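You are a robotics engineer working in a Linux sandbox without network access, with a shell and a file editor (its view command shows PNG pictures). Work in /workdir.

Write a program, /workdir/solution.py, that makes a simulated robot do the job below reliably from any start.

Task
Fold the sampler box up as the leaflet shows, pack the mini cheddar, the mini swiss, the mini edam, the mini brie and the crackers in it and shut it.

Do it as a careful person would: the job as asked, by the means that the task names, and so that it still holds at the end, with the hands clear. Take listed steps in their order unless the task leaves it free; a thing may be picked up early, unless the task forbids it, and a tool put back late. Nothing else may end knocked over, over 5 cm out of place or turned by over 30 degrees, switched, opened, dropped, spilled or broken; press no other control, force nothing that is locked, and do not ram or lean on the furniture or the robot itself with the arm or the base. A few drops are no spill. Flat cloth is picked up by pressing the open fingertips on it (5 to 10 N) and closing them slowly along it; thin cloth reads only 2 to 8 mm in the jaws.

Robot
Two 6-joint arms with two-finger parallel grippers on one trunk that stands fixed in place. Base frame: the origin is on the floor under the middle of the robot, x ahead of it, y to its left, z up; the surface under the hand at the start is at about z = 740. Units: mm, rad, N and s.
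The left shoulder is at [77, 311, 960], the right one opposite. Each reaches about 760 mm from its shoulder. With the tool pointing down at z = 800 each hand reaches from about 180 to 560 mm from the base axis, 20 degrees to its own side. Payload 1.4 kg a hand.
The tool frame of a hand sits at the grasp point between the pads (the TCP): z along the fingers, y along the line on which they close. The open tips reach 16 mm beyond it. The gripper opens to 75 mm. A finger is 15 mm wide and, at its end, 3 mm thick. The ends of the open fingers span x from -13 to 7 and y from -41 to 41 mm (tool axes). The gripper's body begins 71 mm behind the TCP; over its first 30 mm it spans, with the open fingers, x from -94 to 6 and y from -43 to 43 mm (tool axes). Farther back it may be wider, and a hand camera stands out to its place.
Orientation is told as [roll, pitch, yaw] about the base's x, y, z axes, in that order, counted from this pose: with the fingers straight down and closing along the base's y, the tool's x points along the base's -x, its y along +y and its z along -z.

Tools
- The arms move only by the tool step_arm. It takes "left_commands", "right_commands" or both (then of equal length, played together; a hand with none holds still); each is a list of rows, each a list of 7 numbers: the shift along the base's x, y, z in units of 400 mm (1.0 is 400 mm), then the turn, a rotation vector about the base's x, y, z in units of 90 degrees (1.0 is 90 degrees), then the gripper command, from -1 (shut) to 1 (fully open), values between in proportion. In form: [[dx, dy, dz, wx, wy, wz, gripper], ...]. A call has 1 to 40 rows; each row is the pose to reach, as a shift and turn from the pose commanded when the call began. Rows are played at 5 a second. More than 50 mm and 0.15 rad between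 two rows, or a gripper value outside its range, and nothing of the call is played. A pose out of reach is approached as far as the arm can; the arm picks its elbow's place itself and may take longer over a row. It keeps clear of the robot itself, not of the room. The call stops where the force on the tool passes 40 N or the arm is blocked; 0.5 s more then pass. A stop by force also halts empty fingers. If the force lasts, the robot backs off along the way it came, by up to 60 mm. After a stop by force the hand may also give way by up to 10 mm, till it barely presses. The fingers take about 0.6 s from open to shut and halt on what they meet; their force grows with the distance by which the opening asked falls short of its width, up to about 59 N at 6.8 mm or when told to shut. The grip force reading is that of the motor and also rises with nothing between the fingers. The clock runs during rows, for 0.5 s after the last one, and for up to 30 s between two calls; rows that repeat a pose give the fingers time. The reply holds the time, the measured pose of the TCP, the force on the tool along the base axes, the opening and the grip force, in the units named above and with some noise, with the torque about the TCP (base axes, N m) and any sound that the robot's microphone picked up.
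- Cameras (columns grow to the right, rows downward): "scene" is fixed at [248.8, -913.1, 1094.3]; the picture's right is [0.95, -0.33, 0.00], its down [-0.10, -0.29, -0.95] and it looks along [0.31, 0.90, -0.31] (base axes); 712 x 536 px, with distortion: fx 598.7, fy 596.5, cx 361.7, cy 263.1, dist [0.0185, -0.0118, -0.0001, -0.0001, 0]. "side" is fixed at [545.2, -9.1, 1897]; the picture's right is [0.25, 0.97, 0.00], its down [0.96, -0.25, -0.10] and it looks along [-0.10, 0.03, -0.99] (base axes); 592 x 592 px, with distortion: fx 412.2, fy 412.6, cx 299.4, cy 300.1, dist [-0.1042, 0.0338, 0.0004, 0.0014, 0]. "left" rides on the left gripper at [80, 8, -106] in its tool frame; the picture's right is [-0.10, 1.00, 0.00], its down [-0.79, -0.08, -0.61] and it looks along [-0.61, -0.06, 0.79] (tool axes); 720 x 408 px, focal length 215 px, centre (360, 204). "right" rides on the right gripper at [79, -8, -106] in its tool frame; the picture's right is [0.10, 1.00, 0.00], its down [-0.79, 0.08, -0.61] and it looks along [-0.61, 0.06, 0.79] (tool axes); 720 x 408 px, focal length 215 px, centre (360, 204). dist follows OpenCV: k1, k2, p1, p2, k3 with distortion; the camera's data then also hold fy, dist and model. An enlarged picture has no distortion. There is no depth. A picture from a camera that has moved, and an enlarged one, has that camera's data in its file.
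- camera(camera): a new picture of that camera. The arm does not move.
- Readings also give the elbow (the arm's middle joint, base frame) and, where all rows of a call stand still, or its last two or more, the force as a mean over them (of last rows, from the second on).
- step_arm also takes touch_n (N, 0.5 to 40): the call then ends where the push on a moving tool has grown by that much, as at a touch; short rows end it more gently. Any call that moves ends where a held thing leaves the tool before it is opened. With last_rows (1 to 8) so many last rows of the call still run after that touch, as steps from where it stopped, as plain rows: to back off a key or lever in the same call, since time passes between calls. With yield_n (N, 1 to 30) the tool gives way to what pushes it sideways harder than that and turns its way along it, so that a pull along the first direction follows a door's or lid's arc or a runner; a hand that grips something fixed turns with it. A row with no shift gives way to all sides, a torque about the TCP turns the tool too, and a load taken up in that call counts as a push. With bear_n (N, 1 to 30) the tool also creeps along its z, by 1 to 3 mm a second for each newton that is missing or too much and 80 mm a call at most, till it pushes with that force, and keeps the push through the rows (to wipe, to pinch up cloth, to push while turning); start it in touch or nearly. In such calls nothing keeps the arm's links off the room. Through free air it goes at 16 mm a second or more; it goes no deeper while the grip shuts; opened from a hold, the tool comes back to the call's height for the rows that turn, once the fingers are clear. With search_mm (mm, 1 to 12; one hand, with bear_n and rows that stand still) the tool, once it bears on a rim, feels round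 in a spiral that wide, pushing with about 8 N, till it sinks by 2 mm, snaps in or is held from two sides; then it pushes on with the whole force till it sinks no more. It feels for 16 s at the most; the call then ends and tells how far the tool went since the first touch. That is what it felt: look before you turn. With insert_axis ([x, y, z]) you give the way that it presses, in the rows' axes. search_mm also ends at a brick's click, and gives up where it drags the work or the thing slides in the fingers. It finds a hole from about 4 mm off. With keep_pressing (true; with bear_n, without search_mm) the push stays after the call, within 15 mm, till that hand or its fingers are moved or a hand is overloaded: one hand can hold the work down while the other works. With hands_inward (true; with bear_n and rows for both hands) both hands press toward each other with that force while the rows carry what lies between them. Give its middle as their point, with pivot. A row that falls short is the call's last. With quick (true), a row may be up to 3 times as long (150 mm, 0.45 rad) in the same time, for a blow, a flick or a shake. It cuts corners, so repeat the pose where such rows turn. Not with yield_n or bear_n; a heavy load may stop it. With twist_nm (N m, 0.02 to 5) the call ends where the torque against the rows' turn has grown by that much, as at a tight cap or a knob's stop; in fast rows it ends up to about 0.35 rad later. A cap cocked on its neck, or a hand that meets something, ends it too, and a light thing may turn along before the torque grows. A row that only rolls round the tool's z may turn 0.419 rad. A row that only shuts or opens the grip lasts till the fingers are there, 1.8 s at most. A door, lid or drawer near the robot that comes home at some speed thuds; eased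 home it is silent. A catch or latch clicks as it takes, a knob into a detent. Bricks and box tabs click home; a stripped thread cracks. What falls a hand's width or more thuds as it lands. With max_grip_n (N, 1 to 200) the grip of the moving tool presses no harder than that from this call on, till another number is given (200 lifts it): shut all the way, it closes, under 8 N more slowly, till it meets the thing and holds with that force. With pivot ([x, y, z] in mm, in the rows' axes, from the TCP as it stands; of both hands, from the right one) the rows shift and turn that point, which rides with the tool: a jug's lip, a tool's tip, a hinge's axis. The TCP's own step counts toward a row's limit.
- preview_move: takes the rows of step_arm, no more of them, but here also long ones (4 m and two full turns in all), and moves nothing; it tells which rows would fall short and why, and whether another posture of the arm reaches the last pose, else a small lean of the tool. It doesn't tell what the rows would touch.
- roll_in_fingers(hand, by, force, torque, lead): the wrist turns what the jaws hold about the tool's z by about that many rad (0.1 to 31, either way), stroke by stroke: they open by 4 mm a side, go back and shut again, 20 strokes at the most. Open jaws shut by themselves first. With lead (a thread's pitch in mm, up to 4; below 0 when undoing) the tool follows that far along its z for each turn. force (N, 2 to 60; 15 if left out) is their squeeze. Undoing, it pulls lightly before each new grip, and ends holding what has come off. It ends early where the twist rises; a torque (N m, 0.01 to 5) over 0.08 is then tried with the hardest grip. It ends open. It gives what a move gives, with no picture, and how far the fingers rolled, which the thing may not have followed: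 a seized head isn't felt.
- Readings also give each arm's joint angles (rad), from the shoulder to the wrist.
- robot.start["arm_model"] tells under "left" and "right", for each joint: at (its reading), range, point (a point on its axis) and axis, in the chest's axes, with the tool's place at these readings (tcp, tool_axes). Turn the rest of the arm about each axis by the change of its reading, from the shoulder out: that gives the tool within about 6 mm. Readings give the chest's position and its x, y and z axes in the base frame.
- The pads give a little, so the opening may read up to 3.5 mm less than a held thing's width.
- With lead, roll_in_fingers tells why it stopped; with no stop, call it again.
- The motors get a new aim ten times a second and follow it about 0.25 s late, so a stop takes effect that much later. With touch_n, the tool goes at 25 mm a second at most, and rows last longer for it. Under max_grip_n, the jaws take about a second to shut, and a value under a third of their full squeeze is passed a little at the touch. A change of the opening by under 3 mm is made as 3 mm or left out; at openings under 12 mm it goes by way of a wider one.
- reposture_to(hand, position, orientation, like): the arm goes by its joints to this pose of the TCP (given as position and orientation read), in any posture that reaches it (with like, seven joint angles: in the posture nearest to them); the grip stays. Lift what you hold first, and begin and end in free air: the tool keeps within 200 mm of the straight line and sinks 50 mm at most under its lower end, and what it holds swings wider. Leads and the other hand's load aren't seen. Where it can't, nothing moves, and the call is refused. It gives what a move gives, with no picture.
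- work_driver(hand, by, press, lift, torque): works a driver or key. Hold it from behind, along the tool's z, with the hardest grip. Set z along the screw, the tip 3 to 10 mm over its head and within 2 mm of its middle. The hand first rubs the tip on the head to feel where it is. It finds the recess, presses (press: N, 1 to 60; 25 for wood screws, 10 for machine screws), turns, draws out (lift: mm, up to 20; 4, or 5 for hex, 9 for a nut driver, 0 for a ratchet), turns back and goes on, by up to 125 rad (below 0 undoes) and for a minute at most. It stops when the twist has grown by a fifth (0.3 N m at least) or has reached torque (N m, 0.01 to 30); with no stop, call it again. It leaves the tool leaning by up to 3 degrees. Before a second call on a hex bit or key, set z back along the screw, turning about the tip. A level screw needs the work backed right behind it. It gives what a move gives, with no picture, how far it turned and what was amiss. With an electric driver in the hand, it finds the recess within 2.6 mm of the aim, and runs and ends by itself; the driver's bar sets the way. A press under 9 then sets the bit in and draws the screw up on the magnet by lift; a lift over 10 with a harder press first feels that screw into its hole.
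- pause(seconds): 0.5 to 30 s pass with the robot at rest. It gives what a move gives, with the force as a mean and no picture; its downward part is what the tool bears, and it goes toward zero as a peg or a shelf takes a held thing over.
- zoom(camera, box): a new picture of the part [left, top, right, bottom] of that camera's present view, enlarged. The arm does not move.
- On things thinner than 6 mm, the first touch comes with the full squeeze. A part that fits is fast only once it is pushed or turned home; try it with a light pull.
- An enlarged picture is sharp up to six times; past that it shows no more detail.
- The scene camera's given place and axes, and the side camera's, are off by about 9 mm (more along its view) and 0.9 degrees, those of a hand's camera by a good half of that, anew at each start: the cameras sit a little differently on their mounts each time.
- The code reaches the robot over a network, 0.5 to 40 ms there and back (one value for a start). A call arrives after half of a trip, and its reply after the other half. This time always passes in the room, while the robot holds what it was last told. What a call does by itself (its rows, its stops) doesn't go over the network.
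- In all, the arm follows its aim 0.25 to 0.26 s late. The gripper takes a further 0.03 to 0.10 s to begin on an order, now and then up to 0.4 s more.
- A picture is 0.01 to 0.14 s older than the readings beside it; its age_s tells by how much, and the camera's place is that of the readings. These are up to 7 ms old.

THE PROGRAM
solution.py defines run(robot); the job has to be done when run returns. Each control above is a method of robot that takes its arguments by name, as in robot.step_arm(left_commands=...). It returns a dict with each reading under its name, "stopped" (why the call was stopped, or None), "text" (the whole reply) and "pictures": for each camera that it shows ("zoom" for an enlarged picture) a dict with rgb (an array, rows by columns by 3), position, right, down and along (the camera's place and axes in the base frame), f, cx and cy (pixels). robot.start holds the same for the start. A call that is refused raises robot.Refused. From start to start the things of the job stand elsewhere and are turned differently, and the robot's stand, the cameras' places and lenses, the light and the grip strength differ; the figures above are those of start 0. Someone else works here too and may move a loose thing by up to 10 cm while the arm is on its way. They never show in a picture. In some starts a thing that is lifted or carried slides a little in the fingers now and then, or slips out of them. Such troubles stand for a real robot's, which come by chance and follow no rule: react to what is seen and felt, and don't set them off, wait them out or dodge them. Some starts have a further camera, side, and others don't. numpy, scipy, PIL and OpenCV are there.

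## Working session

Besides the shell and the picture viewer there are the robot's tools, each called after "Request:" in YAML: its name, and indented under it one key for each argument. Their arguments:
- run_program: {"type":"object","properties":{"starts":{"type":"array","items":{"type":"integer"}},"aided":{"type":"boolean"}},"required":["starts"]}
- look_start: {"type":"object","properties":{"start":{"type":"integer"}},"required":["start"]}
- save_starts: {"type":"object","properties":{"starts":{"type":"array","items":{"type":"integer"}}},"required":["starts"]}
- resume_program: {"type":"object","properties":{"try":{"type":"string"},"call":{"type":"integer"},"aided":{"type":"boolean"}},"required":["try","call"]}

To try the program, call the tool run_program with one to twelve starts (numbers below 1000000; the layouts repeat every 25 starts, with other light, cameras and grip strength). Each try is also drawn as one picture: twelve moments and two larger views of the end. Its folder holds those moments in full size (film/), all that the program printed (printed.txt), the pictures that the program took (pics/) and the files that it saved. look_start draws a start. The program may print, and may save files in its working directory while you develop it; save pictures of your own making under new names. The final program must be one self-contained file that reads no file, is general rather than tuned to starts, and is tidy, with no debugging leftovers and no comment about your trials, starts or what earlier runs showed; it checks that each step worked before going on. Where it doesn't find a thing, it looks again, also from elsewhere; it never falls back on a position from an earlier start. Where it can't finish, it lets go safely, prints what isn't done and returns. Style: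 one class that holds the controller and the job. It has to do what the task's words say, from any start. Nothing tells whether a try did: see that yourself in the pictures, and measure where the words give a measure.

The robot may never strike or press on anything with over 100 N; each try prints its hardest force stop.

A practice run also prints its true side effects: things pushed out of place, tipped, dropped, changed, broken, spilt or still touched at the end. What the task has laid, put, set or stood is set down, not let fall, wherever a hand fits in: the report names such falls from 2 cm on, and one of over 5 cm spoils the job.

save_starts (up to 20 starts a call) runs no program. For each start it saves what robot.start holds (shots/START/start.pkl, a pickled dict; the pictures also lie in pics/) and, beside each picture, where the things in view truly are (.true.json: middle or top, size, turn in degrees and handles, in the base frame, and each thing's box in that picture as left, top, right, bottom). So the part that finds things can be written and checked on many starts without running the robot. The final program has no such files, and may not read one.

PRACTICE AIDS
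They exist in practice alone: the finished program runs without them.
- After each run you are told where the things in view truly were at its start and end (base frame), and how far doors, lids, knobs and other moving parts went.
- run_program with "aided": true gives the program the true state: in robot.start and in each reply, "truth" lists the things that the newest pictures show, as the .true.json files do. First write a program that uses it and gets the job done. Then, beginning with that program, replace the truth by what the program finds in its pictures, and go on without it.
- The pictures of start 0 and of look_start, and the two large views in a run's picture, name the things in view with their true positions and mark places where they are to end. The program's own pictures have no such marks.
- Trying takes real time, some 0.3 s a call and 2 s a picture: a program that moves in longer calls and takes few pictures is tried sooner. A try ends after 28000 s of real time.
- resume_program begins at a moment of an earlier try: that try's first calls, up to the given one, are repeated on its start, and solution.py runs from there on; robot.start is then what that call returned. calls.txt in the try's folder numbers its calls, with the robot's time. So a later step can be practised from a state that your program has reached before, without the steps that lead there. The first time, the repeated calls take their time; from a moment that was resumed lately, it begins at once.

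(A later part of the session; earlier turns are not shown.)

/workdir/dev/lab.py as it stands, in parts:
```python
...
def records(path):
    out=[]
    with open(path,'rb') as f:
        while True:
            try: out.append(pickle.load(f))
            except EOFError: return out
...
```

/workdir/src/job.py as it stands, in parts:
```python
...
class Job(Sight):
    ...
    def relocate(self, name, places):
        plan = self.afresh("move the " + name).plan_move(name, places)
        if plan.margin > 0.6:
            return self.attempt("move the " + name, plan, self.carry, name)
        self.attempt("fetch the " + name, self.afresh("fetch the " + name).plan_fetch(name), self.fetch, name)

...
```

Request:
run_program:
  starts: [2,4,7,8,9,10,12,13]
  aided: true

```text
start 2: the program ran to its end; ended at 590 s after 707 calls; force stops 0; side effects: none; picture: runs/099_start2/film.png
truly, at the start (base frame, mm): sampler box middle [425.0, 175.0, 741.0], turned 171.0 degrees; mini cheddar middle [343.0, 463.0, 751.0], turned -178.0 degrees; sampler box inside top [425.0, 174.0, 743.0], turned 171.0 degrees; mini swiss middle [614.0, -177.0, 751.0], turned -42.0 degrees; mini edam middle [471.0, 564.0, 751.0], turned -122.0 degrees; mini brie middle [695.0, 445.0, 751.0], turned -143.0 degrees; crackers middle [382.0, -305.0, 751.0], turned 34.0 degrees; sampler box right side middle [303.0, 195.0, 741.0], turned to 0.0 degrees (shut 90.0, open 0.0); sampler box right front ear middle [324.0, 321.0, 741.0], turned to -0.0 degrees (shut 90.0, open 0.0); sampler box front wall middle [446.0, 302.0, 741.0], turned to -0.0 degrees (shut 90.0, open 0.0); sampler box wall top middle [450.0, 331.0, 741.0], turned to -0.0 degrees (shut 90.0,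 open 0.0); sampler box inner wall middle [455.0, 360.0, 741.0], turned to -0.0 degrees (shut 90.0, open 0.0); sampler box right back ear middle [283.0, 69.0, 741.0], turned to 0.0 degrees (shut 90.0, open 0.0); sampler box lid flap middle [365.0, -190.0, 741.0], turned to 0.0 degrees (shut 90.0, open 0.0); sampler box back wall middle [404.0, 49.0, 741.0], turned to -0.0 degrees (shut 90.0, open 0.0); sampler box left front ear middle [567.0, 281.0, 741.0], turned to -0.0 degrees (shut 90.0, open 0.0)
truly, at the end (base frame, mm): sampler box middle [425.0, 175.0, 741.0], turned 171.0 degrees; mini cheddar middle [365.0, 496.0, 751.0], turned 154.0 degrees; sampler box inside top [425.0, 174.0, 743.0], turned 171.0 degrees; mini swiss middle [319.0, -426.0, 751.0], turned -116.0 degrees; mini edam middle [528.0, 451.0, 751.0], turned 108.0 degrees; mini brie middle [323.0, 649.0, 751.0], turned -36.0 degrees; crackers middle [347.0, -285.0, 751.0], turned 94.0 degrees; sampler box right front ear middle [324.0, 321.0, 741.0], turned to -0.0 degrees (shut 90.0, open 0.0); sampler box inner wall middle [455.0, 360.0, 741.0], turned to -0.0 degrees (shut 90.0, open 0.0); sampler box wall top middle [450.0, 331.0, 741.0], turned to -0.0 degrees (shut 90.0, open 0.0); sampler box front wall middle [446.0, 302.0, 741.0], turned to -0.0 degrees (shut 90.0, open 0.0); sampler box right side middle [303.0, 195.0, 741.0], turned to 0.0 degrees (shut 90.0, open 0.0); sampler box lid flap middle [365.0, -190.0, 741.0], turned to 0.0 degrees (shut 90.0, open 0.0); sampler box left front ear middle [567.0, 281.0, 741.0], turned to -0.0 degrees (shut 90.0, open 0.0); sampler box right back ear middle [283.0, 69.0, 741.0], turned to 0.0 degrees (shut 90.0, open 0.0); sampler box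 right lid wing middle [272.0, -58.0, 741.0], turned to 0.0 degrees (shut 90.0, open 0.0)
truly, parts that move: sampler box right side turns from 90 (shut) to 0 (open) degrees: 0 at the start, 0 to 0 on the way, 0 at the end; sampler box right front ear turns from 90 (shut) to 0 (open) degrees: -0 at the start, -0 to -0 on the way, -0 at the end; sampler box front wall turns from 90 (shut) to 0 (open) degrees: -0 at the start, -0 to -0 on the way, -0 at the end; sampler box wall top turns from 90 (shut) to 0 (open) degrees: -0 at the start, -0 to -0 on the way, -0 at the end; sampler box inner wall turns from 90 (shut) to 0 (open) degrees: -0 at the start, -0 to -0 on the way, -0 at the end; sampler box right back ear turns from 90 (shut) to 0 (open) degrees: 0 at the start, 0 to 0 on the way, 0 at the end; sampler box lid flap turns from 90 (shut) to 0 (open) degrees: 0 at the start, 0 to 0 on the way, 0 at the end; sampler box back wall turns from 90 (shut) to 0 (open) degrees: -0 at the start, -0 to -0 on the way, -0 at the end

start 4: the program ran to its end; ended at 620 s after 717 calls; force stops 0; side effects: mini crackers broken; picture: runs/099_start4/film.png
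truly, at the start (base frame, mm): sampler box middle [392.0, 36.0, 741.0], turned 165.0 degrees; mini cheddar middle [291.0, 276.0, 751.0], turned 15.0 degrees; sampler box inside top [392.0, 35.0, 743.0], turned 165.0 degrees; mini swiss middle [380.0, -432.0, 751.0], turned 154.0 degrees; mini edam middle [574.0, 333.0, 751.0], turned -131.0 degrees; mini brie middle [375.0, 422.0, 751.0], turned -151.0 degrees; crackers middle [361.0, -566.0, 751.0], turned 76.0 degrees; sampler box right front ear middle [306.0, 191.0, 741.0], turned to -0.0 degrees (shut 90.0, open 0.0); sampler box right side middle [273.0, 68.0, 741.0], turned to 0.0 degrees (shut 90.0, open 0.0); sampler box back wall middle [359.0, -88.0, 741.0], turned to -0.0 degrees (shut 90.0, open 0.0); sampler box lid middle [328.0, -207.0, 741.0], turned to 0.0 degrees (shut 90.0, open 0.0); sampler box right back ear middle [240.0, -56.0, 741.0], turned to 0.0 degrees (shut 90.0, open 0.0); sampler box right lid wing middle [218.0, -181.0, 741.0], turned to 0.0 degrees (shut 90.0, open 0.0); sampler box front wall middle [425.0, 160.0, 741.0], turned to -0.0 degrees (shut 90.0, open 0.0); sampler box wall top middle [432.0, 189.0, 741.0], turned to -0.0 degrees (shut 90.0, open 0.0); sampler box inner wall middle [440.0, 218.0, 741.0], turned to -0.0 degrees (shut 90.0, open 0.0)
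truly, at the end (base frame, mm): sampler box middle [392.0, 36.0, 741.0], turned 165.0 degrees; mini cheddar middle [261.0, 518.0, 751.0], turned 137.0 degrees; sampler box inside top [392.0, 35.0, 743.0], turned 165.0 degrees; mini swiss middle [557.0, -330.0, 751.0], turned -97.0 degrees; mini edam middle [551.0, 340.0, 751.0], turned 93.0 degrees; mini brie middle [423.0, 327.0, 751.0], turned -88.0 degrees; crackers middle [510.0, -505.0, 751.0], turned 66.0 degrees; sampler box lid flap middle [298.0, -321.0, 741.0], turned to 0.0 degrees (shut 90.0, open 0.0); sampler box lid middle [328.0, -207.0, 741.0], turned to 0.0 degrees (shut 90.0, open 0.0); sampler box right front ear middle [306.0, 191.0, 741.0], turned to -0.0 degrees (shut 90.0, open 0.0); sampler box left lid wing middle [436.0, -239.0, 741.0], turned to 0.0 degrees (shut 90.0, open 0.0); sampler box right lid wing middle [218.0, -181.0, 741.0], turned to 0.0 degrees (shut 90.0, open 0.0); sampler box inner wall middle [440.0, 218.0, 741.0], turned to -0.0 degrees (shut 90.0, open 0.0); sampler box wall top middle [432.0, 189.0, 741.0], turned to -0.0 degrees (shut 90.0, open 0.0); sampler box front wall middle [425.0, 160.0, 741.0], turned to -0.0 degrees (shut 90.0, open 0.0); sampler box back wall middle [359.0, -88.0, 741.0], turned to -0.0 degrees (shut 90.0, open 0.0)
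truly, parts that move: sampler box right front ear turns from 90 (shut) to 0 (open) degrees: -0 at the start, -0 to -0 on the way, -0 at the end; sampler box right side turns from 90 (shut) to 0 (open) degrees: 0 at the start, 0 to 0 on the way, 0 at the end; sampler box back wall turns from 90 (shut) to 0 (open) degrees: -0 at the start, -0 to -0 on the way, -0 at the end; sampler box lid turns from 90 (shut) to 0 (open) degrees: 0 at the start, 0 to 0 on the way, 0 at the end; sampler box right back ear turns from 90 (shut) to 0 (open) degrees: 0 at the start, 0 to 0 on the way, 0 at the end; sampler box right lid wing turns from 90 (shut) to 0 (open) degrees: 0 at the start, 0 to 0 on the way, 0 at the end; sampler box front wall turns from 90 (shut) to 0 (open) degrees: -0 at the start, -0 to -0 on the way, -0 at the end; sampler box wall top turns from 90 (shut) to 0 (open) degrees: -0 at the start, -0 to -0 on the way, -0 at the end

start 7: the program ran to its end; ended at 654 s after 737 calls; force stops 0; side effects: mini crackers broken; mini crackers was dropped, not set down; crackers was let fall 23 cm into its place; picture: runs/099_start7/film.png
truly, at the start (base frame, mm): sampler box middle [474.0, 11.0, 741.0], turned 174.0 degrees; mini cheddar middle [610.0, 429.0, 751.0], turned -100.0 degrees; sampler box inside top [474.0, 9.0, 743.0], turned 174.0 degrees; mini swiss middle [479.0, -457.0, 751.0], turned 2.0 degrees; mini edam middle [393.0, 354.0, 751.0], turned 70.0 degrees; mini brie middle [656.0, 258.0, 751.0], turned -13.0 degrees; crackers middle [312.0, -428.0, 751.0], turned -160.0 degrees; sampler box right back ear middle [338.0, -103.0, 741.0], turned to 0.0 degrees (shut 90.0, open 0.0); sampler box right side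 middle [352.0, 24.0, 741.0], turned to 0.0 degrees (shut 90.0, open 0.0); sampler box right lid wing middle [334.0, -230.0, 741.0], turned to 0.0 degrees (shut 90.0, open 0.0); sampler box back wall middle [460.0, -117.0, 741.0], turned to -0.0 degrees (shut 90.0, open 0.0); sampler box right front ear middle [365.0, 151.0, 741.0], turned to -0.0 degrees (shut 90.0, open 0.0); sampler box lid middle [447.0, -239.0, 741.0], turned to 0.0 degrees (shut 90.0, open 0.0); sampler box front wall middle [488.0, 138.0, 741.0], turned to -0.0 degrees (shut 90.0, open 0.0); sampler box left back ear middle [583.0, -129.0, 741.0], turned to 0.0 degrees (shut 90.0, open 0.0); sampler box lid flap middle [434.0, -357.0, 741.0], turned to 0.0 degrees (shut 90.0, open 0.0)
truly, at the end (base frame, mm): sampler box middle [474.0, 11.0, 742.0], turned 174.0 degrees; mini cheddar middle [552.0, 333.0, 751.0], turned 94.0 degrees; sampler box inside top [474.0, 9.0, 743.0], turned 174.0 degrees; mini swiss middle [308.0, -458.0, 751.0], turned 57.0 degrees; mini edam middle [508.0, 508.0, 751.0], turned 143.0 degrees; mini brie middle [353.0, 284.0, 751.0], turned 89.0 degrees; crackers middle [293.0, -325.0, 753.0], turned -133.0 degrees; sampler box lid flap middle [435.0, -357.0, 742.0], turned to 0.0 degrees (shut 90.0, open 0.0); sampler box right lid wing middle [335.0, -230.0, 742.0], turned to -0.0 degrees (shut 90.0, open 0.0); sampler box lid middle [447.0, -239.0, 742.0], turned to -0.0 degrees (shut 90.0, open 0.0); sampler box right front ear middle [365.0, 151.0, 742.0], turned to 0.0 degrees (shut 90.0, open 0.0); sampler box right back ear middle [338.0, -103.0, 742.0], turned to 0.0 degrees (shut 90.0, open 0.0); sampler box inner wall middle [494.0, 197.0, 742.0],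 turned to -0.0 degrees (shut 90.0, open 0.0); sampler box wall top middle [491.0, 168.0, 742.0], turned to -0.0 degrees (shut 90.0, open 0.0); sampler box left lid wing middle [559.0, -255.0, 742.0], turned to 0.0 degrees (shut 90.0, open 0.0); sampler box back wall middle [460.0, -117.0, 742.0], turned to 0.0 degrees (shut 90.0, open 0.0)
truly, parts that move: sampler box right back ear turns from 90 (shut) to 0 (open) degrees: 0 at the start, 0 to 0 on the way, 0 at the end; sampler box right side turns from 90 (shut) to 0 (open) degrees: 0 at the start, 0 to 0 on the way, 0 at the end; sampler box right lid wing turns from 90 (shut) to 0 (open) degrees: 0 at the start, 0 to 0 on the way, -0 at the end; sampler box back wall turns from 90 (shut) to 0 (open) degrees: -0 at the start, -0 to -0 on the way, 0 at the end; sampler box right front ear turns from 90 (shut) to 0 (open) degrees: -0 at the start, -0 to -0 on the way, 0 at the end; sampler box lid turns from 90 (shut) to 0 (open) degrees: 0 at the start, 0 to 0 on the way, -0 at the end; sampler box front wall turns from 90 (shut) to 0 (open) degrees: -0 at the start, -0 to -0 on the way, 0 at the end; sampler box left back ear turns from 90 (shut) to 0 (open) degrees: 0 at the start, 0 to 0 on the way, 0 at the end

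start 8: the program ran to its end; ended at 580 s after 697 calls; force stops 0; side effects: mini crackers broken; picture: runs/099_start8/film.png
truly, at the start (base frame, mm): sampler box middle [376.0, 71.0, 741.0], turned 155.0 degrees; mini cheddar middle [320.0, 360.0, 751.0], turned 96.0 degrees; sampler box inside top [375.0, 70.0, 743.0], turned 155.0 degrees; mini swiss middle [484.0, -437.0, 751.0], turned 38.0 degrees; mini edam middle [554.0, 335.0, 751.0], turned -91.0 degrees; mini brie middle [475.0, 460.0, 751.0], turned 157.0 degrees; crackers middle [380.0, -440.0, 751.0], turned -18.0 degrees; sampler box right front ear middle [317.0, 238.0, 741.0], turned to -0.0 degrees (shut 90.0, open 0.0); sampler box front wall middle [429.0, 188.0, 741.0], turned to -0.0 degrees (shut 90.0, open 0.0); sampler box wall top middle [442.0, 215.0, 741.0], turned to -0.0 degrees (shut 90.0, open 0.0); sampler box right side middle [264.0, 123.0, 741.0], turned to 0.0 degrees (shut 90.0, open 0.0); sampler box inner wall middle [454.0, 242.0, 741.0], turned to -0.0 degrees (shut 90.0, open 0.0); sampler box left front ear middle [541.0, 136.0, 741.0], turned to -0.0 degrees (shut 90.0, open 0.0); sampler box lid flap middle [222.0, -265.0, 741.0], turned to 0.0 degrees (shut 90.0, open 0.0); sampler box right back ear middle [211.0, 6.0, 741.0], turned to 0.0 degrees (shut 90.0, open 0.0); sampler box left side middle [488.0, 20.0, 741.0], turned to 0.0 degrees (shut 90.0, open 0.0)
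truly, at the end (base frame, mm): sampler box middle [376.0, 71.0, 741.0], turned 155.0 degrees; mini cheddar middle [281.0, 507.0, 751.0], turned 137.0 degrees; sampler box inside top [375.0, 70.0, 743.0], turned 155.0 degrees; mini swiss middle [546.0, -161.0, 751.0], turned 110.0 degrees; mini edam middle [484.0, 371.0, 751.0], turned 97.0 degrees; mini brie middle [566.0, 327.0, 751.0], turned 90.0 degrees; crackers middle [500.0, -281.0, 751.0], turned 91.0 degrees; sampler box lid flap middle [222.0, -265.0, 741.0], turned to 0.0 degrees (shut 90.0, open 0.0); sampler box right front ear middle [317.0, 238.0, 741.0], turned to -0.0 degrees (shut 90.0, open 0.0); sampler box inner wall middle [454.0, 242.0, 741.0], turned to -0.0 degrees (shut 90.0, open 0.0); sampler box left lid wing middle [373.0, -207.0, 741.0], turned to 0.0 degrees (shut 90.0, open 0.0); sampler box wall top middle [442.0, 215.0, 741.0], turned to -0.0 degrees (shut 90.0, open 0.0); sampler box lid middle [271.0, -157.0, 741.0], turned to 0.0 degrees (shut 90.0, open 0.0); sampler box front wall middle [429.0, 188.0, 741.0], turned to -0.0 degrees (shut 90.0, open 0.0); sampler box right side middle [264.0, 123.0, 741.0], turned to 0.0 degrees (shut 90.0, open 0.0); sampler box right lid wing middle [167.0, -113.0, 741.0], turned to 0.0 degrees (shut 90.0, open 0.0)
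truly, parts that move: sampler box right front ear turns from 90 (shut) to 0 (open) degrees: -0 at the start, -0 to -0 on the way, -0 at the end; sampler box front wall turns from 90 (shut) to 0 (open) degrees: -0 at the start, -0 to -0 on the way, -0 at the end; sampler box wall top turns from 90 (shut) to 0 (open) degrees: -0 at the start, -0 to -0 on the way, -0 at the end; sampler box right side turns from 90 (shut) to 0 (open) degrees: 0 at the start, 0 to 0 on the way, 0 at the end; sampler box inner wall turns from 90 (shut) to 0 (open) degrees: -0 at the start, -0 to -0 on the way, -0 at the end; sampler box left front ear turns from 90 (shut) to 0 (open) degrees: -0 at the start, -0 to -0 on the way, -0 at the end; sampler box lid flap turns from 90 (shut) to 0 (open) degrees: 0 at the start, 0 to 0 on the way, 0 at the end; sampler box right back ear turns from 90 (shut) to 0 (open) degrees: 0 at the start, 0 to 0 on the way, 0 at the end

start 9: the program ran to its end; ended at 555 s after 657 calls; force stops 0; side effects: mini edam was let fall 4 cm into its place; picture: runs/099_start9/film.png
truly, at the start (base frame, mm): sampler box middle [490.0, 57.0, 741.0], turned -171.0 degrees; mini cheddar middle [504.0, 468.0, 751.0], turned -63.0 degrees; sampler box inside top [490.0, 56.0, 743.0], turned -171.0 degrees; mini swiss middle [416.0, -429.0, 751.0], turned 102.0 degrees; mini edam middle [402.0, 340.0, 751.0], turned 66.0 degrees; mini brie middle [787.0, 362.0, 751.0], turned 114.0 degrees; crackers middle [608.0, -464.0, 751.0], turned -58.0 degrees; sampler box right lid wing middle [418.0, -212.0, 741.0], turned to 0.0 degrees (shut 90.0, open 0.0); sampler box lid flap middle [548.0, -308.0, 741.0], turned to 0.0 degrees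 (shut 90.0, open 0.0); sampler box inner wall middle [461.0, 242.0, 741.0], turned to 0.0 degrees (shut 90.0, open 0.0); sampler box lid middle [530.0, -191.0, 741.0], turned to 0.0 degrees (shut 90.0, open 0.0); sampler box right front ear middle [349.0, 164.0, 741.0], turned to -0.0 degrees (shut 90.0, open 0.0); sampler box right back ear middle [389.0, -88.0, 741.0], turned to 0.0 degrees (shut 90.0, open 0.0); sampler box wall top middle [465.0, 213.0, 741.0], turned to -0.0 degrees (shut 90.0, open 0.0); sampler box front wall middle [470.0, 184.0, 741.0], turned to -0.0 degrees (shut 90.0, open 0.0)
truly, at the end (base frame, mm): sampler box middle [490.0, 57.0, 741.0], turned -171.0 degrees; mini cheddar middle [400.0, 455.0, 751.0], turned -65.0 degrees; sampler box inside top [490.0, 56.0, 743.0], turned -171.0 degrees; mini swiss middle [555.0, -394.0, 751.0], turned -101.0 degrees; mini edam middle [408.0, 554.0, 751.0], turned 124.0 degrees; mini brie middle [521.0, 508.0, 751.0], turned 116.0 degrees; crackers middle [356.0, -355.0, 751.0], turned -101.0 degrees; sampler box right lid wing middle [418.0, -212.0, 741.0], turned to 0.0 degrees (shut 90.0, open 0.0); sampler box inner wall middle [461.0, 242.0, 741.0], turned to 0.0 degrees (shut 90.0, open 0.0); sampler box right front ear middle [349.0, 164.0, 741.0], turned to -0.0 degrees (shut 90.0, open 0.0); sampler box wall top middle [465.0, 213.0, 741.0], turned to -0.0 degrees (shut 90.0, open 0.0); sampler box lid flap middle [548.0, -308.0, 741.0], turned to 0.0 degrees (shut 90.0, open 0.0); sampler box front wall middle [470.0, 184.0, 741.0], turned to -0.0 degrees (shut 90.0, open 0.0); sampler box lid middle [530.0, -191.0, 741.0], turned to 0.0 degrees (shut 90.0, open 0.0); sampler box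 right back ear middle [389.0, -88.0, 741.0], turned to 0.0 degrees (shut 90.0, open 0.0)
truly, parts that move: sampler box right lid wing turns from 90 (shut) to 0 (open) degrees: 0 at the start, 0 to 0 on the way, 0 at the end; sampler box lid flap turns from 90 (shut) to 0 (open) degrees: 0 at the start, 0 to 0 on the way, 0 at the end; sampler box inner wall turns from 90 (shut) to 0 (open) degrees: 0 at the start, 0 to 0 on the way, 0 at the end; sampler box lid turns from 90 (shut) to 0 (open) degrees: 0 at the start, 0 to 0 on the way, 0 at the end; sampler box right front ear turns from 90 (shut) to 0 (open) degrees: -0 at the start, -0 to -0 on the way, -0 at the end; sampler box right back ear turns from 90 (shut) to 0 (open) degrees: 0 at the start, 0 to 0 on the way, 0 at the end; sampler box wall top turns from 90 (shut) to 0 (open) degrees: -0 at the start, -0 to -0 on the way, -0 at the end; sampler box front wall turns from 90 (shut) to 0 (open) degrees: -0 at the start, -0 to -0 on the way, -0 at the end

start 10: the program ran to its end; ended at 611 s after 739 calls; force stops 0; side effects: none; picture: runs/099_start10/film.png
truly, at the start (base frame, mm): sampler box middle [407.0, 151.0, 741.0], turned -179.0 degrees; mini cheddar middle [258.0, 439.0, 751.0], turned -162.0 degrees; sampler box inside top [407.0, 150.0, 743.0], turned -179.0 degrees; mini swiss middle [310.0, -409.0, 751.0], turned 152.0 degrees; mini edam middle [385.0, 451.0, 751.0], turned -35.0 degrees; mini brie middle [502.0, 436.0, 751.0], turned -45.0 degrees; crackers middle [523.0, -398.0, 751.0], turned 86.0 degrees; sampler box wall top middle [404.0, 309.0, 741.0], turned to -0.0 degrees (shut 90.0, open 0.0); sampler box inner wall middle [403.0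, 339.0, 741.0], turned to 0.0 degrees (shut 90.0, open 0.0); sampler box right front ear middle [281.0, 277.0, 741.0], turned to -0.0 degrees (shut 90.0, open 0.0); sampler box front wall middle [404.0, 279.0, 741.0], turned to -0.0 degrees (shut 90.0, open 0.0); sampler box right side middle [283.0, 149.0, 741.0], turned to 0.0 degrees (shut 90.0, open 0.0); sampler box left front ear middle [527.0, 281.0, 741.0], turned to -0.0 degrees (shut 90.0, open 0.0); sampler box lid flap middle [413.0, -218.0, 741.0], turned to 0.0 degrees (shut 90.0, open 0.0); sampler box left side middle [530.0, 153.0, 741.0], turned to 0.0 degrees (shut 90.0, open 0.0); sampler box right lid wing middle [298.0, -106.0, 741.0], turned to 0.0 degrees (shut 90.0, open 0.0)
truly, at the end (base frame, mm): sampler box middle [407.0, 151.0, 741.0], turned -179.0 degrees; mini cheddar middle [441.0, 615.0, 751.0], turned -51.0 degrees; sampler box inside top [407.0, 150.0, 743.0], turned -179.0 degrees; mini swiss middle [476.0, -431.0, 751.0], turned -111.0 degrees; mini edam middle [505.0, 515.0, 751.0], turned -66.0 degrees; mini brie middle [308.0, 458.0, 751.0], turned 121.0 degrees; crackers middle [267.0, -511.0, 751.0], turned 45.0 degrees; sampler box right front ear middle [281.0, 277.0, 741.0], turned to -0.0 degrees (shut 90.0, open 0.0); sampler box inner wall middle [403.0, 339.0, 741.0], turned to 0.0 degrees (shut 90.0, open 0.0); sampler box wall top middle [404.0, 309.0, 741.0], turned to -0.0 degrees (shut 90.0, open 0.0); sampler box front wall middle [404.0, 279.0, 741.0], turned to -0.0 degrees (shut 90.0, open 0.0); sampler box lid flap middle [413.0, -218.0, 741.0], turned to 0.0 degrees (shut 90.0, open 0.0); sampler box right side middle [283.0, 149.0, 741.0], turned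 to 0.0 degrees (shut 90.0, open 0.0); sampler box left front ear middle [527.0, 281.0, 741.0], turned to -0.0 degrees (shut 90.0, open 0.0); sampler box right lid wing middle [298.0, -106.0, 741.0], turned to 0.0 degrees (shut 90.0, open 0.0); sampler box lid middle [411.0, -100.0, 741.0], turned to 0.0 degrees (shut 90.0, open 0.0)
truly, parts that move: sampler box wall top turns from 90 (shut) to 0 (open) degrees: -0 at the start, -0 to -0 on the way, -0 at the end; sampler box inner wall turns from 90 (shut) to 0 (open) degrees: 0 at the start, 0 to 0 on the way, 0 at the end; sampler box right front ear turns from 90 (shut) to 0 (open) degrees: -0 at the start, -0 to -0 on the way, -0 at the end; sampler box front wall turns from 90 (shut) to 0 (open) degrees: -0 at the start, -0 to -0 on the way, -0 at the end; sampler box right side turns from 90 (shut) to 0 (open) degrees: 0 at the start, 0 to 0 on the way, 0 at the end; sampler box left front ear turns from 90 (shut) to 0 (open) degrees: -0 at the start, -0 to -0 on the way, -0 at the end; sampler box lid flap turns from 90 (shut) to 0 (open) degrees: 0 at the start, 0 to 0 on the way, 0 at the end; sampler box left side turns from 90 (shut) to 0 (open) degrees: 0 at the start, 0 to 0 on the way, 0 at the end

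start 12: the program ran to its end; ended at 599 s after 687 calls; force stops 0; side effects: none; picture: runs/099_start12/film.png
truly, at the start (base frame, mm): sampler box middle [369.0, 131.0, 741.0], turned -165.0 degrees; mini cheddar middle [345.0, 432.0, 751.0], turned -4.0 degrees; sampler box inside top [369.0, 129.0, 743.0], turned -165.0 degrees; mini swiss middle [311.0, -275.0, 751.0], turned -152.0 degrees; mini edam middle [326.0, 520.0, 751.0], turned 56.0 degrees; mini brie middle [459.0, 601.0, 751.0], turned 132.0 degrees; crackers middle [448.0, -350.0, 751.0], turned 170.0 degrees; sampler box inner wall middle [319.0, 311.0, 741.0], turned to 0.0 degrees (shut 90.0, open 0.0); sampler box wall top middle [327.0, 283.0, 741.0], turned to -0.0 degrees (shut 90.0, open 0.0); sampler box front wall middle [335.0, 254.0, 741.0], turned to -0.0 degrees (shut 90.0, open 0.0); sampler box right front ear middle [217.0, 221.0, 741.0], turned to -0.0 degrees (shut 90.0, open 0.0); sampler box left front ear middle [454.0, 286.0, 741.0], turned to -0.0 degrees (shut 90.0, open 0.0); sampler box lid flap middle [467.0, -226.0, 741.0], turned to 0.0 degrees (shut 90.0, open 0.0); sampler box right lid wing middle [328.0, -145.0, 741.0], turned to 0.0 degrees (shut 90.0, open 0.0); sampler box right side middle [250.0, 98.0, 741.0], turned to 0.0 degrees (shut 90.0, open 0.0); sampler box left side middle [488.0, 163.0, 741.0], turned to 0.0 degrees (shut 90.0, open 0.0)
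truly, at the end (base frame, mm): sampler box middle [369.0, 131.0, 741.0], turned -165.0 degrees; mini cheddar middle [501.0, 511.0, 751.0], turned 116.0 degrees; sampler box inside top [369.0, 129.0, 743.0], turned -165.0 degrees; mini swiss middle [451.0, -483.0, 751.0], turned -118.0 degrees; mini edam middle [320.0, 428.0, 751.0], turned -61.0 degrees; mini brie middle [551.0, 401.0, 751.0], turned -83.0 degrees; crackers middle [286.0, -484.0, 751.0], turned 52.0 degrees; sampler box inner wall middle [319.0, 311.0, 741.0], turned to 0.0 degrees (shut 90.0, open 0.0); sampler box wall top middle [327.0, 283.0, 741.0], turned to -0.0 degrees (shut 90.0, open 0.0); sampler box front wall middle [335.0, 254.0, 741.0], turned to -0.0 degrees (shut 90.0, open 0.0); sampler box right front ear middle [217.0, 221.0, 741.0], turned to -0.0 degrees (shut 90.0, open 0.0); sampler box left front ear middle [454.0, 286.0, 741.0], turned to -0.0 degrees (shut 90.0, open 0.0); sampler box right lid wing middle [328.0, -145.0, 741.0], turned to 0.0 degrees (shut 90.0, open 0.0); sampler box lid flap middle [467.0, -226.0, 741.0], turned to 0.0 degrees (shut 90.0, open 0.0); sampler box right side middle [250.0, 98.0, 741.0], turned to 0.0 degrees (shut 90.0, open 0.0); sampler box left side middle [488.0, 163.0, 741.0], turned to 0.0 degrees (shut 90.0, open 0.0)
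truly, parts that move: sampler box inner wall turns from 90 (shut) to 0 (open) degrees: 0 at the start, 0 to 0 on the way, 0 at the end; sampler box wall top turns from 90 (shut) to 0 (open) degrees: -0 at the start, -0 to -0 on the way, -0 at the end; sampler box front wall turns from 90 (shut) to 0 (open) degrees: -0 at the start, -0 to -0 on the way, -0 at the end; sampler box right front ear turns from 90 (shut) to 0 (open) degrees: -0 at the start, -0 to -0 on the way, -0 at the end; sampler box left front ear turns from 90 (shut) to 0 (open) degrees: -0 at the start, -0 to -0 on the way, -0 at the end; sampler box lid flap turns from 90 (shut) to 0 (open) degrees: 0 at the start, 0 to 0 on the way, 0 at the end; sampler box right lid wing turns from 90 (shut) to 0 (open) degrees: 0 at the start, 0 to 0 on the way, 0 at the end; sampler box right side turns from 90 (shut) to 0 (open) degrees: 0 at the start, 0 to 0 on the way, 0 at the end

start 13: the program ran to its end; ended at 622 s after 722 calls; force stops 0; side effects: none; picture: runs/099_start13/film.png
truly, at the start (base frame, mm): sampler box middle [457.0, 6.0, 741.0], turned 156.0 degrees; mini cheddar middle [539.0, 316.0, 751.0], turned 102.0 degrees; sampler box inside top [456.0, 5.0, 743.0], turned 156.0 degrees; mini swiss middle [415.0, -426.0, 751.0], turned -148.0 degrees; mini edam middle [431.0, 365.0, 751.0], turned -24.0 degrees; mini brie middle [730.0, 206.0, 751.0], turned -147.0 degrees; crackers middle [515.0, -585.0, 751.0], turned 32.0 degrees; sampler box right back ear middle [292.0, -59.0, 741.0], turned to 0.0 degrees (shut 90.0, open 0.0); sampler box right side middle [345.0, 57.0, 741.0], turned to 0.0 degrees (shut 90.0, open 0.0); sampler box right front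 ear middle [398.0, 173.0, 741.0], turned to -0.0 degrees (shut 90.0, open 0.0); sampler box right lid wing middle [249.0, -179.0, 741.0], turned to 0.0 degrees (shut 90.0, open 0.0); sampler box back wall middle [404.0, -110.0, 741.0], turned to -0.0 degrees (shut 90.0, open 0.0); sampler box lid middle [353.0, -222.0, 741.0], turned to 0.0 degrees (shut 90.0, open 0.0); sampler box front wall middle [510.0, 123.0, 741.0], turned to -0.0 degrees (shut 90.0, open 0.0); sampler box wall top middle [523.0, 150.0, 741.0], turned to -0.0 degrees (shut 90.0, open 0.0); sampler box left back ear middle [516.0, -161.0, 741.0], turned to 0.0 degrees (shut 90.0, open 0.0)
truly, at the end (base frame, mm): sampler box middle [457.0, 6.0, 741.0], turned 156.0 degrees; mini cheddar middle [352.0, 392.0, 751.0], turned 110.0 degrees; sampler box inside top [456.0, 5.0, 743.0], turned 156.0 degrees; mini swiss middle [368.0, -613.0, 751.0], turned 43.0 degrees; mini edam middle [367.0, 288.0, 751.0], turned -100.0 degrees; mini brie middle [355.0, 533.0, 751.0], turned 124.0 degrees; crackers middle [480.0, -435.0, 751.0], turned 71.0 degrees; sampler box lid flap middle [304.0, -330.0, 741.0], turned to 0.0 degrees (shut 90.0, open 0.0); sampler box lid middle [353.0, -222.0, 741.0], turned to 0.0 degrees (shut 90.0, open 0.0); sampler box right lid wing middle [249.0, -179.0, 741.0], turned to 0.0 degrees (shut 90.0, open 0.0); sampler box left lid wing middle [454.0, -272.0, 741.0], turned to 0.0 degrees (shut 90.0, open 0.0); sampler box right front ear middle [398.0, 173.0, 741.0], turned to -0.0 degrees (shut 90.0, open 0.0); sampler box back wall middle [404.0, -110.0, 741.0], turned to -0.0 degrees (shut 90.0, open 0.0); sampler box inner wall middle [535.0, 177.0, 741.0], turned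 to 0.0 degrees (shut 90.0, open 0.0); sampler box wall top middle [523.0, 150.0, 741.0], turned to -0.0 degrees (shut 90.0, open 0.0); sampler box right side middle [345.0, 57.0, 741.0], turned to 0.0 degrees (shut 90.0, open 0.0)
truly, parts that move: sampler box right back ear turns from 90 (shut) to 0 (open) degrees: 0 at the start, 0 to 0 on the way, 0 at the end; sampler box right side turns from 90 (shut) to 0 (open) degrees: 0 at the start, 0 to 0 on the way, 0 at the end; sampler box right front ear turns from 90 (shut) to 0 (open) degrees: -0 at the start, -0 to -0 on the way, -0 at the end; sampler box right lid wing turns from 90 (shut) to 0 (open) degrees: 0 at the start, 0 to 0 on the way, 0 at the end; sampler box back wall turns from 90 (shut) to 0 (open) degrees: -0 at the start, -0 to -0 on the way, -0 at the end; sampler box lid turns from 90 (shut) to 0 (open) degrees: 0 at the start, 0 to 0 on the way, 0 at the end; sampler box front wall turns from 90 (shut) to 0 (open) degrees: -0 at the start, -0 to -0 on the way, -0 at the end; sampler box wall top turns from 90 (shut) to 0 (open) degrees: -0 at the start, -0 to -0 on the way, -0 at the end
```

```bash
cd /workdir; for d in runs/099_start*; do echo "== $d"; awk '/^@/{printf "\n%s", $0; next} {printf " %s",$0}' $d/log.txt | sed -E 's/ t=[0-9]+//; s/pla=\[[^]]*\],//g; s/\| [lr][0-9.]+ gri=\S+//; s/move the //; s/\[fix[^]]*\]//g; s/ +/ /g' | cut -c1-200 | grep -E "crackers|SETBACK|tilt|WRONG|lost|fetch|edge|settle|tight"; done
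```

```text
== runs/099_start10
@156 brie 4.0 l3.1 gri=[__1___0_-14] -> [settle 4] grip:44/48.0/9.7
@244 crackers 4.0 r3.4 gri=[-1__0__0] -> grip:40/40.4/10.4
@277 edam 3.7 l2.5 gri=[_-1___0_-14] -> ] [settle 4] grip:42/46.2/11.0
@451 crackers 4.0 r2.9 gri=[1_0_0] -> [474 STOP row 6 (right): held thing left tool] grip:37/39.2/8.1
@690 crackers 3.9 r4.2 gri=[_-1_-15___0] -> grip:37/38.8/9.5 end t=608 calls=739 cpu=59 mb=307
== runs/099_start12
@238 crackers 3.7 r4.8 gri=[-1__0__0] -> grip:40/40.5/8.7
@398 cheddar 3.5 l4.6 gri=[1_0_0] SETBACK 427 row 1 (left): held thing left tool relocate/carry/set_down/travel/play grip:38/39.8/7.4 [427 STOP row 1 (left): held thing left tool] -> goods: WRONG ched
@437 crackers 3.9 r3.1 gri=[1_0_0] -> grip:40/40.5/9.4 goods: WRONG cheddar [ 5.7 6.5 -0.4]
@478 edam 3.5 l2.6 gri=[_1__0_14] -> grip:42/46.2/6.4 goods: WRONG cheddar [ 5.7 6.5 -0.4]
@513 swiss 3.5 r3.5 gri=[_1__0_14] -> grip:42/46.2/6.6 goods: WRONG cheddar [ 5.7 6.5 -0.4]
@552 brie 4.1 l2.6 gri=[-1__0_14] SETBACK 581 row 1 (left): held thing left tool relocate/carry/set_down/travel/play grip:44/48.3/6.8 [581 STOP row 1 (left): held thing left tool] -> goods: brie off 1
@632 crackers 3.7 r2.9 gri=[-1_15__0] -> [settle 3] grip:40/40.5/8.6 end t=597 calls=687 cpu=59 mb=303
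== runs/099_start13
@64 edam 3.6 l5.1 gri=[_1__0_14] -> grip:42/46.4/5.7 goods: edam off 7 WRONG edam [-2.1 4. 11.4]
@109 swiss 3.4 r4.5 gri=[-1__0_14] -> grip:42/46.4/7.1 goods: WRONG edam [-1.1 8. 11.4]
@152 brie 2.6 l1.2 gri=[_-1__47_-14] -> [settle 10] grip:44/48.2/7.8 goods: WRONG edam [-2.1 6. 11.4]
@234 crackers 3.1 r3.6 gri=[_1_38__0] -> grip:40/40.7/6.4 goods: edam off 11 WRONG edam [-1.1 8. 11.4]
@458 crackers 3.9 r2.8 gri=[_1_15__0] -> grip:40/40.3/10.0 goods: crackers off 7
@593 brie 3.6 l3.7 gri=[_1__0_14] SETBACK 614 row 2 (left): held thing left tool relocate/carry/follow/follow/play grip:44/47.9/11.3 [614 STOP row 2 (left): held thing left tool] ->
@624 cheddar 3.5 l2.8 gri=[__1_-15___0] -> [settle 6] grip:38/40.0/7.6
@669 crackers 3.4 r5.1 gri=[1_0_0] -> grip:40/40.3/9.8 end t=620 calls=722 cpu=75 mb=310
== runs/099_start2
@64 edam 3.6 l2.5 gri=[-1__0_14] -> [settle 4] grip:42/46.3/6.8
@242 crackers 3.4 r5.0 gri=[-1__0__0] -> ] grip:40/40.3/8.9
@459 crackers 3.6 r3.0 gri=[1_0_0] -> grip:40/40.6/7.2
@578 brie 3.5 l4.3 gri=[_1__0_14] SETBACK 601 row 2 (left): held thing left tool relocate/carry/set_down/travel/play grip:44/48.0/6.6 [601 STOP row 2 (left): held thing left tool] ->
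@660 crackers 3.3 r3.7 gri=[_1_15__0] -> grip:40/40.3/9.5 end t=587 calls=707 cpu=59 mb=297
== runs/099_start4
@64 edam 3.5 l3.0 gri=[-1_15_14] -> ] [settle 7] grip:42/46.2/7.2
@114 swiss 3.6 r4.3 gri=[_-1___0_-14] -> [settle 3] grip:42/46.2/7.5
@241 crackers 3.9 r5.1 gri=[1_0_0] SETBACK 250 crackers has moved relocate/carry/arrive/confirm/confirm -> goods: crackers off 63 WRONG crackers [ -8.7 -18.8 0.2]
@256 edam 3.6 l3.1 gri=[__1___0_-14] -> ] grip:42/46.5/7.8 goods: crackers off 21
@305 swiss 4.1 r2.8 gri=[_1__0_14] -> ] [settle 8] grip:42/46.2/10.4 goods: 7 views swiss off 7
@350 brie 4.1 l2.5 gri=[__1___0_-14] -> [settle 7] grip:44/48.1/6.9
@453 crackers 3.9 r5.4 gri=[-1__0__0] -> [478 STOP row 6 (right): held thing left tool] [482 heard: crack] grip:37/37.6/4.9
@666 crackers 3.9 r2.6 gri=[-1_15__0] -> grip:37/37.4/5.8 end t=618 calls=717 cpu=80 mb=305
== runs/099_start7
@103 swiss 3.5 r2.3 gri=[_1__0_14] -> grip:42/46.3/6.3 goods: WRONG swiss [6.3 1. 1.1]
@150 brie 3.4 l2.5 gri=[_1_38_14] -> grip:44/48.0/6.3 goods: WRONG swiss [6.3 1. 1.1]
@191 fetch the cheddar 4.0 l4.1 goa=[527_410__-2],han=[25_45] -> goods: cheddar off 8 WRONG swiss [6.3 1. 1.1]
@216 crackers 3.4 r2.9 gri=[__1_-15___0] -> grip:40/40.3/8.9 goods: WRONG swiss [6.3 1. 1.1]
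@257 edam 4.1 l2.6 gri=[__1___0_-14] -> grip:42/46.5/6.4 goods: WRONG swiss [6.3 1. 1.1]
@437 crackers 3.9 r2.6 gri=[1_0_0] SETBACK 478 crackers was missed relocate/carry/grasp/grasp [464 STOP row 6 (right): held thing left tool] [468 heard: crack] [468 STOP row 6 (right): held thing left
@488 edam 3.8 l2.5 gri=[_-1___0_-14] -> [510 heard: thud] grip:42/46.3/6.6 goods: crackers tilt 177
@561 swiss 3.6 r2.3 gri=[-1__0_14] -> grip:42/46.2/6.7 goods: crackers tilt 177
@604 brie 4.0 l4.4 gri=[_-1___0_-14] -> grip:44/47.9/6.0 goods: crackers tilt 177
@649 cheddar 3.8 l3.9 gri=[1_0_0] -> grip:38/40.0/6.8 goods: crackers tilt 177
@692 crackers 3.7 r2.2 gri=[_-1_-15___0] SETBACK 721 crackers was missed relocate/carry/grasp/grasp ] grip:27/26.9/3.0 -> goods: WRONG crackers [-2. 1.2 -9.9] crackers tilt 178 end t=652 calls=737 cpu
== runs/099_start8
@64 edam 4.0 l3.1 gri=[-1__0_14] -> grip:42/46.0/11.3 goods: WRONG edam [6.2 1.6 0.7]
@109 swiss 3.8 r2.9 gri=[__1___0_-14] -> [settle 3] grip:42/46.0/11.4 goods: WRONG edam [6.2 1.6 0.7]
@152 brie 3.6 l4.6 gri=[-1__0_14] -> grip:44/47.9/6.0 goods: WRONG edam [6.2 1.6 0.7]
@191 cheddar 3.8 l3.0 gri=[-1__0__0] -> grip:38/39.9/6.4 goods: WRONG edam [6.2 1.6 0.7]
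@238 crackers 3.5 r4.6 gri=[-1__0__0] -> [263 STOP row 6 (right): held thing left tool] grip:40/40.3/5.0 goods: WRONG edam [6.2 1.6 0.7]
@459 crackers 4.0 r4.4 gri=[1_0_0] -> [484 heard: crack] grip:34/35.0/6.0
@502 edam 3.9 l2.8 gri=[__1___0_-14] SETBACK 511 edam has moved relocate/carry/arrive/confirm/confirm -> w+=4 goods: edam off 97
@599 cheddar 3.7 l3.7 gri=[__1_-15___0] SETBACK 628 row 4 (left): held thing left tool relocate/carry/set_down/travel/play grip:38/39.9/5.0 [628 STOP row 4 (left): held thing left tool] ->
@638 crackers 3.9 r4.2 gri=[__1_-15___0] -> grip:34/35.3/6.2 end t=578 calls=697 cpu=67 mb=322
== runs/099_start9
@144 fetch the brie 2.9 l2.4 goa=[550_343___2],han=[55__0] -> goods: brie off 13
@206 crackers 3.5 r3.1 gri=[_1_28__0] -> [231 STOP row 6 (right): held thing left tool] grip:40/40.4/5.4
@249 edam 3.5 l4.3 gri=[-1__0_14] SETBACK 274 row 1 (left): held thing left tool relocate/carry/set_down/travel/play ] grip:42/46.4/6.3 [274 STOP row 1 (left): held thing left tool] ->
@368 cheddar 3.9 l4.0 gri=[-1__0__0] SETBACK 377 cheddar has moved relocate/carry/arrive/confirm/confirm -> goods: cheddar off 92
@383 crackers 3.8 r4.6 gri=[-1__0__0] -> ] [400 STOP row 5 (right): held thing left tool] grip:40/39.8/8.0 goods: crackers off 8
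@424 edam 3.7 l2.6 gri=[_-1___0_-14] SETBACK 455 row 7 (left): held thing left tool relocate/carry/set_down/travel/play ] grip:42/46.2/6.9 [455 STOP row 7 (left): held thing left tool] -> goods: edam 
@606 crackers 3.8 r3.0 gri=[1_0_0] -> [settle 4] [631 STOP row 5 (right): held thing left tool] grip:40/40.0/8.3 end t=552 calls=657 cpu=54 mb=298
```

```bash
cd /workdir; for n in edam swiss brie cheddar crackers; do echo $n; for d in runs/099_start*; do awk '/^@/{printf "\n%s", $0; next} {printf " %s",$0}' $d/log.txt | grep "move the $n" | grep -oE "grip:\S+" | sed 's/grip://' | tr '\n' ' '; done; echo; done
```

```text
edam
42/46.6/7.4 42/46.2/11.0 42/46.2/8.0 42/46.6/6.7 42/46.2/6.2 42/46.2/6.4 42/46.4/5.7 42/46.1/7.4 42/46.1/6.0 42/46.3/6.8 42/46.6/6.4 42/46.3/7.6 42/46.2/7.2 42/46.5/7.8 42/46.2/7.2 42/46.0/10.7 42/46.5/6.4 42/46.3/6.6 42/46.0/11.3 42/46.4/6.2 42/46.4/7.8 42/46.4/6.3 42/46.2/6.9 
swiss
42/46.0/11.8 42/46.0/9.5 42/46.2/7.4 42/46.2/6.6 42/46.2/5.5 42/46.2/6.6 42/46.4/7.1 42/46.1/9.9 42/46.1/6.8 42/46.3/7.1 42/46.3/7.1 42/46.3/7.1 42/46.2/7.5 42/46.2/10.4 42/46.4/6.5 42/46.3/6.3 42/46.3/6.9 42/46.2/6.7 42/46.0/11.4 42/46.4/6.6 42/46.4/6.6 42/46.4/6.6 42/46.2/6.9 42/46.4/6.7 
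brie
44/48.0/9.7 44/48.0/7.0 44/48.0/6.9 44/48.3/7.1 44/48.6/6.7 44/48.3/6.8 44/48.2/7.8 44/47.9/10.3 44/47.9/11.3 44/48.0/7.2 44/48.2/10.3 44/48.0/6.6 44/48.1/7.0 44/48.1/6.9 44/48.3/7.0 44/48.0/6.3 44/48.1/5.5 44/47.9/6.0 44/47.9/6.0 44/48.3/6.9 44/47.9/5.8 44/48.0/6.6 44/48.0/6.4 
cheddar
38/39.8/7.6 38/39.8/6.7 38/39.8/7.1 38/39.8/6.2 38/39.8/7.4 38/39.8/5.4 38/40.0/5.5 38/40.0/6.8 38/40.0/7.6 38/40.1/7.4 38/39.8/7.0 38/39.8/5.5 38/39.9/6.7 38/39.9/6.4 38/39.9/6.9 38/40.0/4.3 38/40.0/6.8 38/39.9/6.4 38/39.9/5.5 38/39.9/5.0 38/39.8/6.3 38/40.0/6.7 
crackers
40/40.4/10.4 37/39.2/8.1 37/38.8/9.5 40/40.5/8.7 40/40.5/9.4 40/40.5/8.6 40/40.7/6.4 40/40.3/10.0 40/40.3/9.8 40/40.3/8.9 40/40.6/7.2 40/40.3/9.5 37/37.6/4.9 37/37.4/5.8 40/40.3/8.9 27/27.2/1.5 27/26.9/3.0 40/40.3/5.0 34/35.0/6.0 34/35.3/6.2 40/40.4/5.4 40/39.8/8.0 40/40.0/8.3 
```

```bash
cd /workdir/dev; cat > t_h.py <<'EOF'
from lab import *
def show(run,h,a,b):
    M=[m for m in records(f'/workdir/runs/{run}/moves.pkl') if a<=m['n']<=b]
    print(run,' '.join(f"{m['n']}:{m[h]['gap']:.1f}/{m[h]['grip']:.1f}/z{(m[h]['pose'][0]+15*m[h]['pose'][1][:,2])[2]-TABLE:.0f}" for m in M))
for r,a,b in [('4',470,488),('4',682,700),('7',230,248),('7',456,478),('8',255,270),('8',476,492),('10',466,484),('10',706,724),('9',222,238),('9',394,406),('9',622,638),('12',254,270),('13',476,492)]: show('099_start'+r,'right',a,b)
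for r,a,b in [('12',416,428),('12',570,582),('13',604,615),('2',592,602),('8',616,629),('9',264,275),('9',442,456)]: show('099_start'+r,'left',a,b)
EOF
python t_h.py; grep -n "^47[0-9]\|^48[0-2]" ../runs/099_start4/calls.txt | cut -c1-250
```

```text
099_start4 470:66.1/0.0/z33 472:66.1/0.1/z34 474:66.1/0.1/z3 476:50.2/0.1/z5 478:39.5/1.6/z5 480:39.9/2.3/z4 482:37.6/4.9/z5 484:37.6/5.2/z38 486:37.6/5.6/z40 488:37.6/5.7/z28
099_start4 683:66.3/0.0/z4 685:47.3/0.3/z3 687:40.5/0.1/z5 689:37.4/5.8/z3 691:37.4/5.3/z27 693:37.4/5.8/z27 695:37.4/6.0/z27 697:37.4/6.2/z34 699:37.4/6.4/z33
099_start7 231:66.0/0.0/z5 233:50.0/0.0/z7 235:40.3/8.9/z7 237:40.3/9.3/z34 239:40.3/8.7/z39 241:40.3/9.0/z33 243:40.3/9.3/z32 245:40.3/9.4/z29 247:40.3/9.2/z33
099_start7 456:66.1/0.1/z34 458:66.1/0.0/z34 460:66.1/0.1/z3 462:50.1/0.0/z5 464:40.1/3.4/z5 466:40.0/2.9/z4 468:30.5/18.8/z5 470:36.7/0.0/z4 472:32.7/0.0/z6 474:30.9/0.1/z4 476:30.9/0.1/z5 478:27.2/1.5/z5
099_start8 255:65.7/0.0/z32 257:65.7/0.2/z31 259:65.7/0.1/z5 261:50.2/0.0/z5 263:40.3/5.6/z6 265:40.3/5.0/z6 267:40.3/4.8/z37 269:40.3/5.0/z30
099_start8 476:66.1/0.0/z33 478:66.1/0.1/z31 480:66.1/0.1/z6 482:50.2/0.1/z4 484:40.3/0.0/z6 486:36.1/0.1/z5 488:35.0/6.0/z5 490:35.0/6.6/z33 492:35.0/6.0/z29
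099_start10 466:66.0/0.1/z33 468:66.0/0.0/z32 470:66.0/0.0/z4 472:50.0/0.0/z5 474:39.8/2.9/z5 476:39.8/2.7/z4 478:39.2/8.1/z5 480:39.2/7.3/z37 482:39.2/7.7/z30 484:39.2/7.7/z30
099_start10 707:66.2/0.1/z34 709:66.2/0.0/z33 711:66.2/0.2/z3 713:50.8/0.0/z5 715:41.2/0.0/z6 717:38.8/9.5/z4 719:38.8/9.8/z32 721:38.8/10.0/z29 723:38.8/9.4/z33
099_start9 223:66.2/0.0/z31 225:66.2/0.0/z33 227:66.2/0.0/z7 229:50.2/0.1/z6 231:40.4/5.9/z6 233:40.4/5.4/z6 235:40.4/4.8/z31 237:40.4/5.1/z28
099_start9 394:66.0/0.1/z30 396:66.0/0.0/z4 398:45.2/0.0/z4 400:39.8/8.6/z5 402:39.8/8.0/z5 404:39.8/8.5/z34 406:39.8/8.5/z41
099_start9 623:66.4/0.1/z31 625:66.4/0.1/z30 627:66.4/0.0/z7 629:47.4/0.1/z4 631:40.0/8.5/z6 633:40.0/8.3/z5 635:40.0/8.4/z29 637:40.0/8.4/z19
099_start12 255:66.3/0.0/z3 257:50.3/0.1/z6 259:40.5/8.7/z6 261:40.5/7.8/z35 263:40.5/8.1/z27 265:40.5/8.6/z33 267:40.5/8.0/z32 269:40.5/8.5/z32
099_start13 477:66.2/0.1/z32 479:66.2/0.0/z9 481:50.0/0.1/z7 483:40.3/10.0/z6 485:40.3/9.4/z39 487:40.3/9.8/z20 489:40.3/9.2/z30 491:40.3/9.8/z31
099_start12 417:63.6/0.1/z34 419:63.6/0.1/z1 421:47.6/0.0/z6 423:39.8/7.4/z5 425:40.5/0.0/z32 427:38.8/0.2/z31
099_start12 571:70.4/0.1/z33 573:70.4/0.1/z3 575:54.4/0.0/z6 577:48.3/6.8/z6 579:48.6/0.0/z37 581:43.9/0.0/z41
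099_start13 604:70.9/0.1/z31 606:70.9/0.1/z33 608:70.9/0.1/z4 610:55.1/0.1/z4 612:47.9/11.3/z5 614:44.6/0.0/z36
099_start2 593:70.6/0.0/z3 595:54.7/0.1/z7 597:48.0/6.6/z7 599:48.7/0.0/z36 601:43.9/0.0/z42
099_start8 616:63.8/0.1/z33 618:63.8/0.0/z33 620:63.8/0.1/z4 622:44.8/0.0/z6 624:39.9/5.0/z6 626:39.9/0.6/z34 628:38.8/0.1/z43
099_start9 264:68.8/0.1/z34 266:68.8/0.0/z6 268:52.8/0.0/z6 270:46.4/6.3/z6 272:46.8/0.1/z34 274:42.4/0.0/z37
099_start9 443:67.0/0.0/z32 445:67.0/0.1/z33 447:67.0/0.0/z2 449:51.0/0.1/z5 451:46.2/6.9/z8 453:46.2/6.7/z37 455:42.2/0.0/z57
470:470 418.3 s step_arm
471:471 418.4 s preview_move
472:472 419.3 s step_arm
473:473 419.3 s preview_move
474:474 420.6 s step_arm
475:475 420.7 s preview_move
476:476 421.8 s step_arm
477:477 421.8 s preview_move
478:478 423.4 s step_arm
479:479 423.4 s preview_move
480:480 424.1 s step_arm
481:481 424.2 s preview_move
482:482 426.4 s step_arm
```

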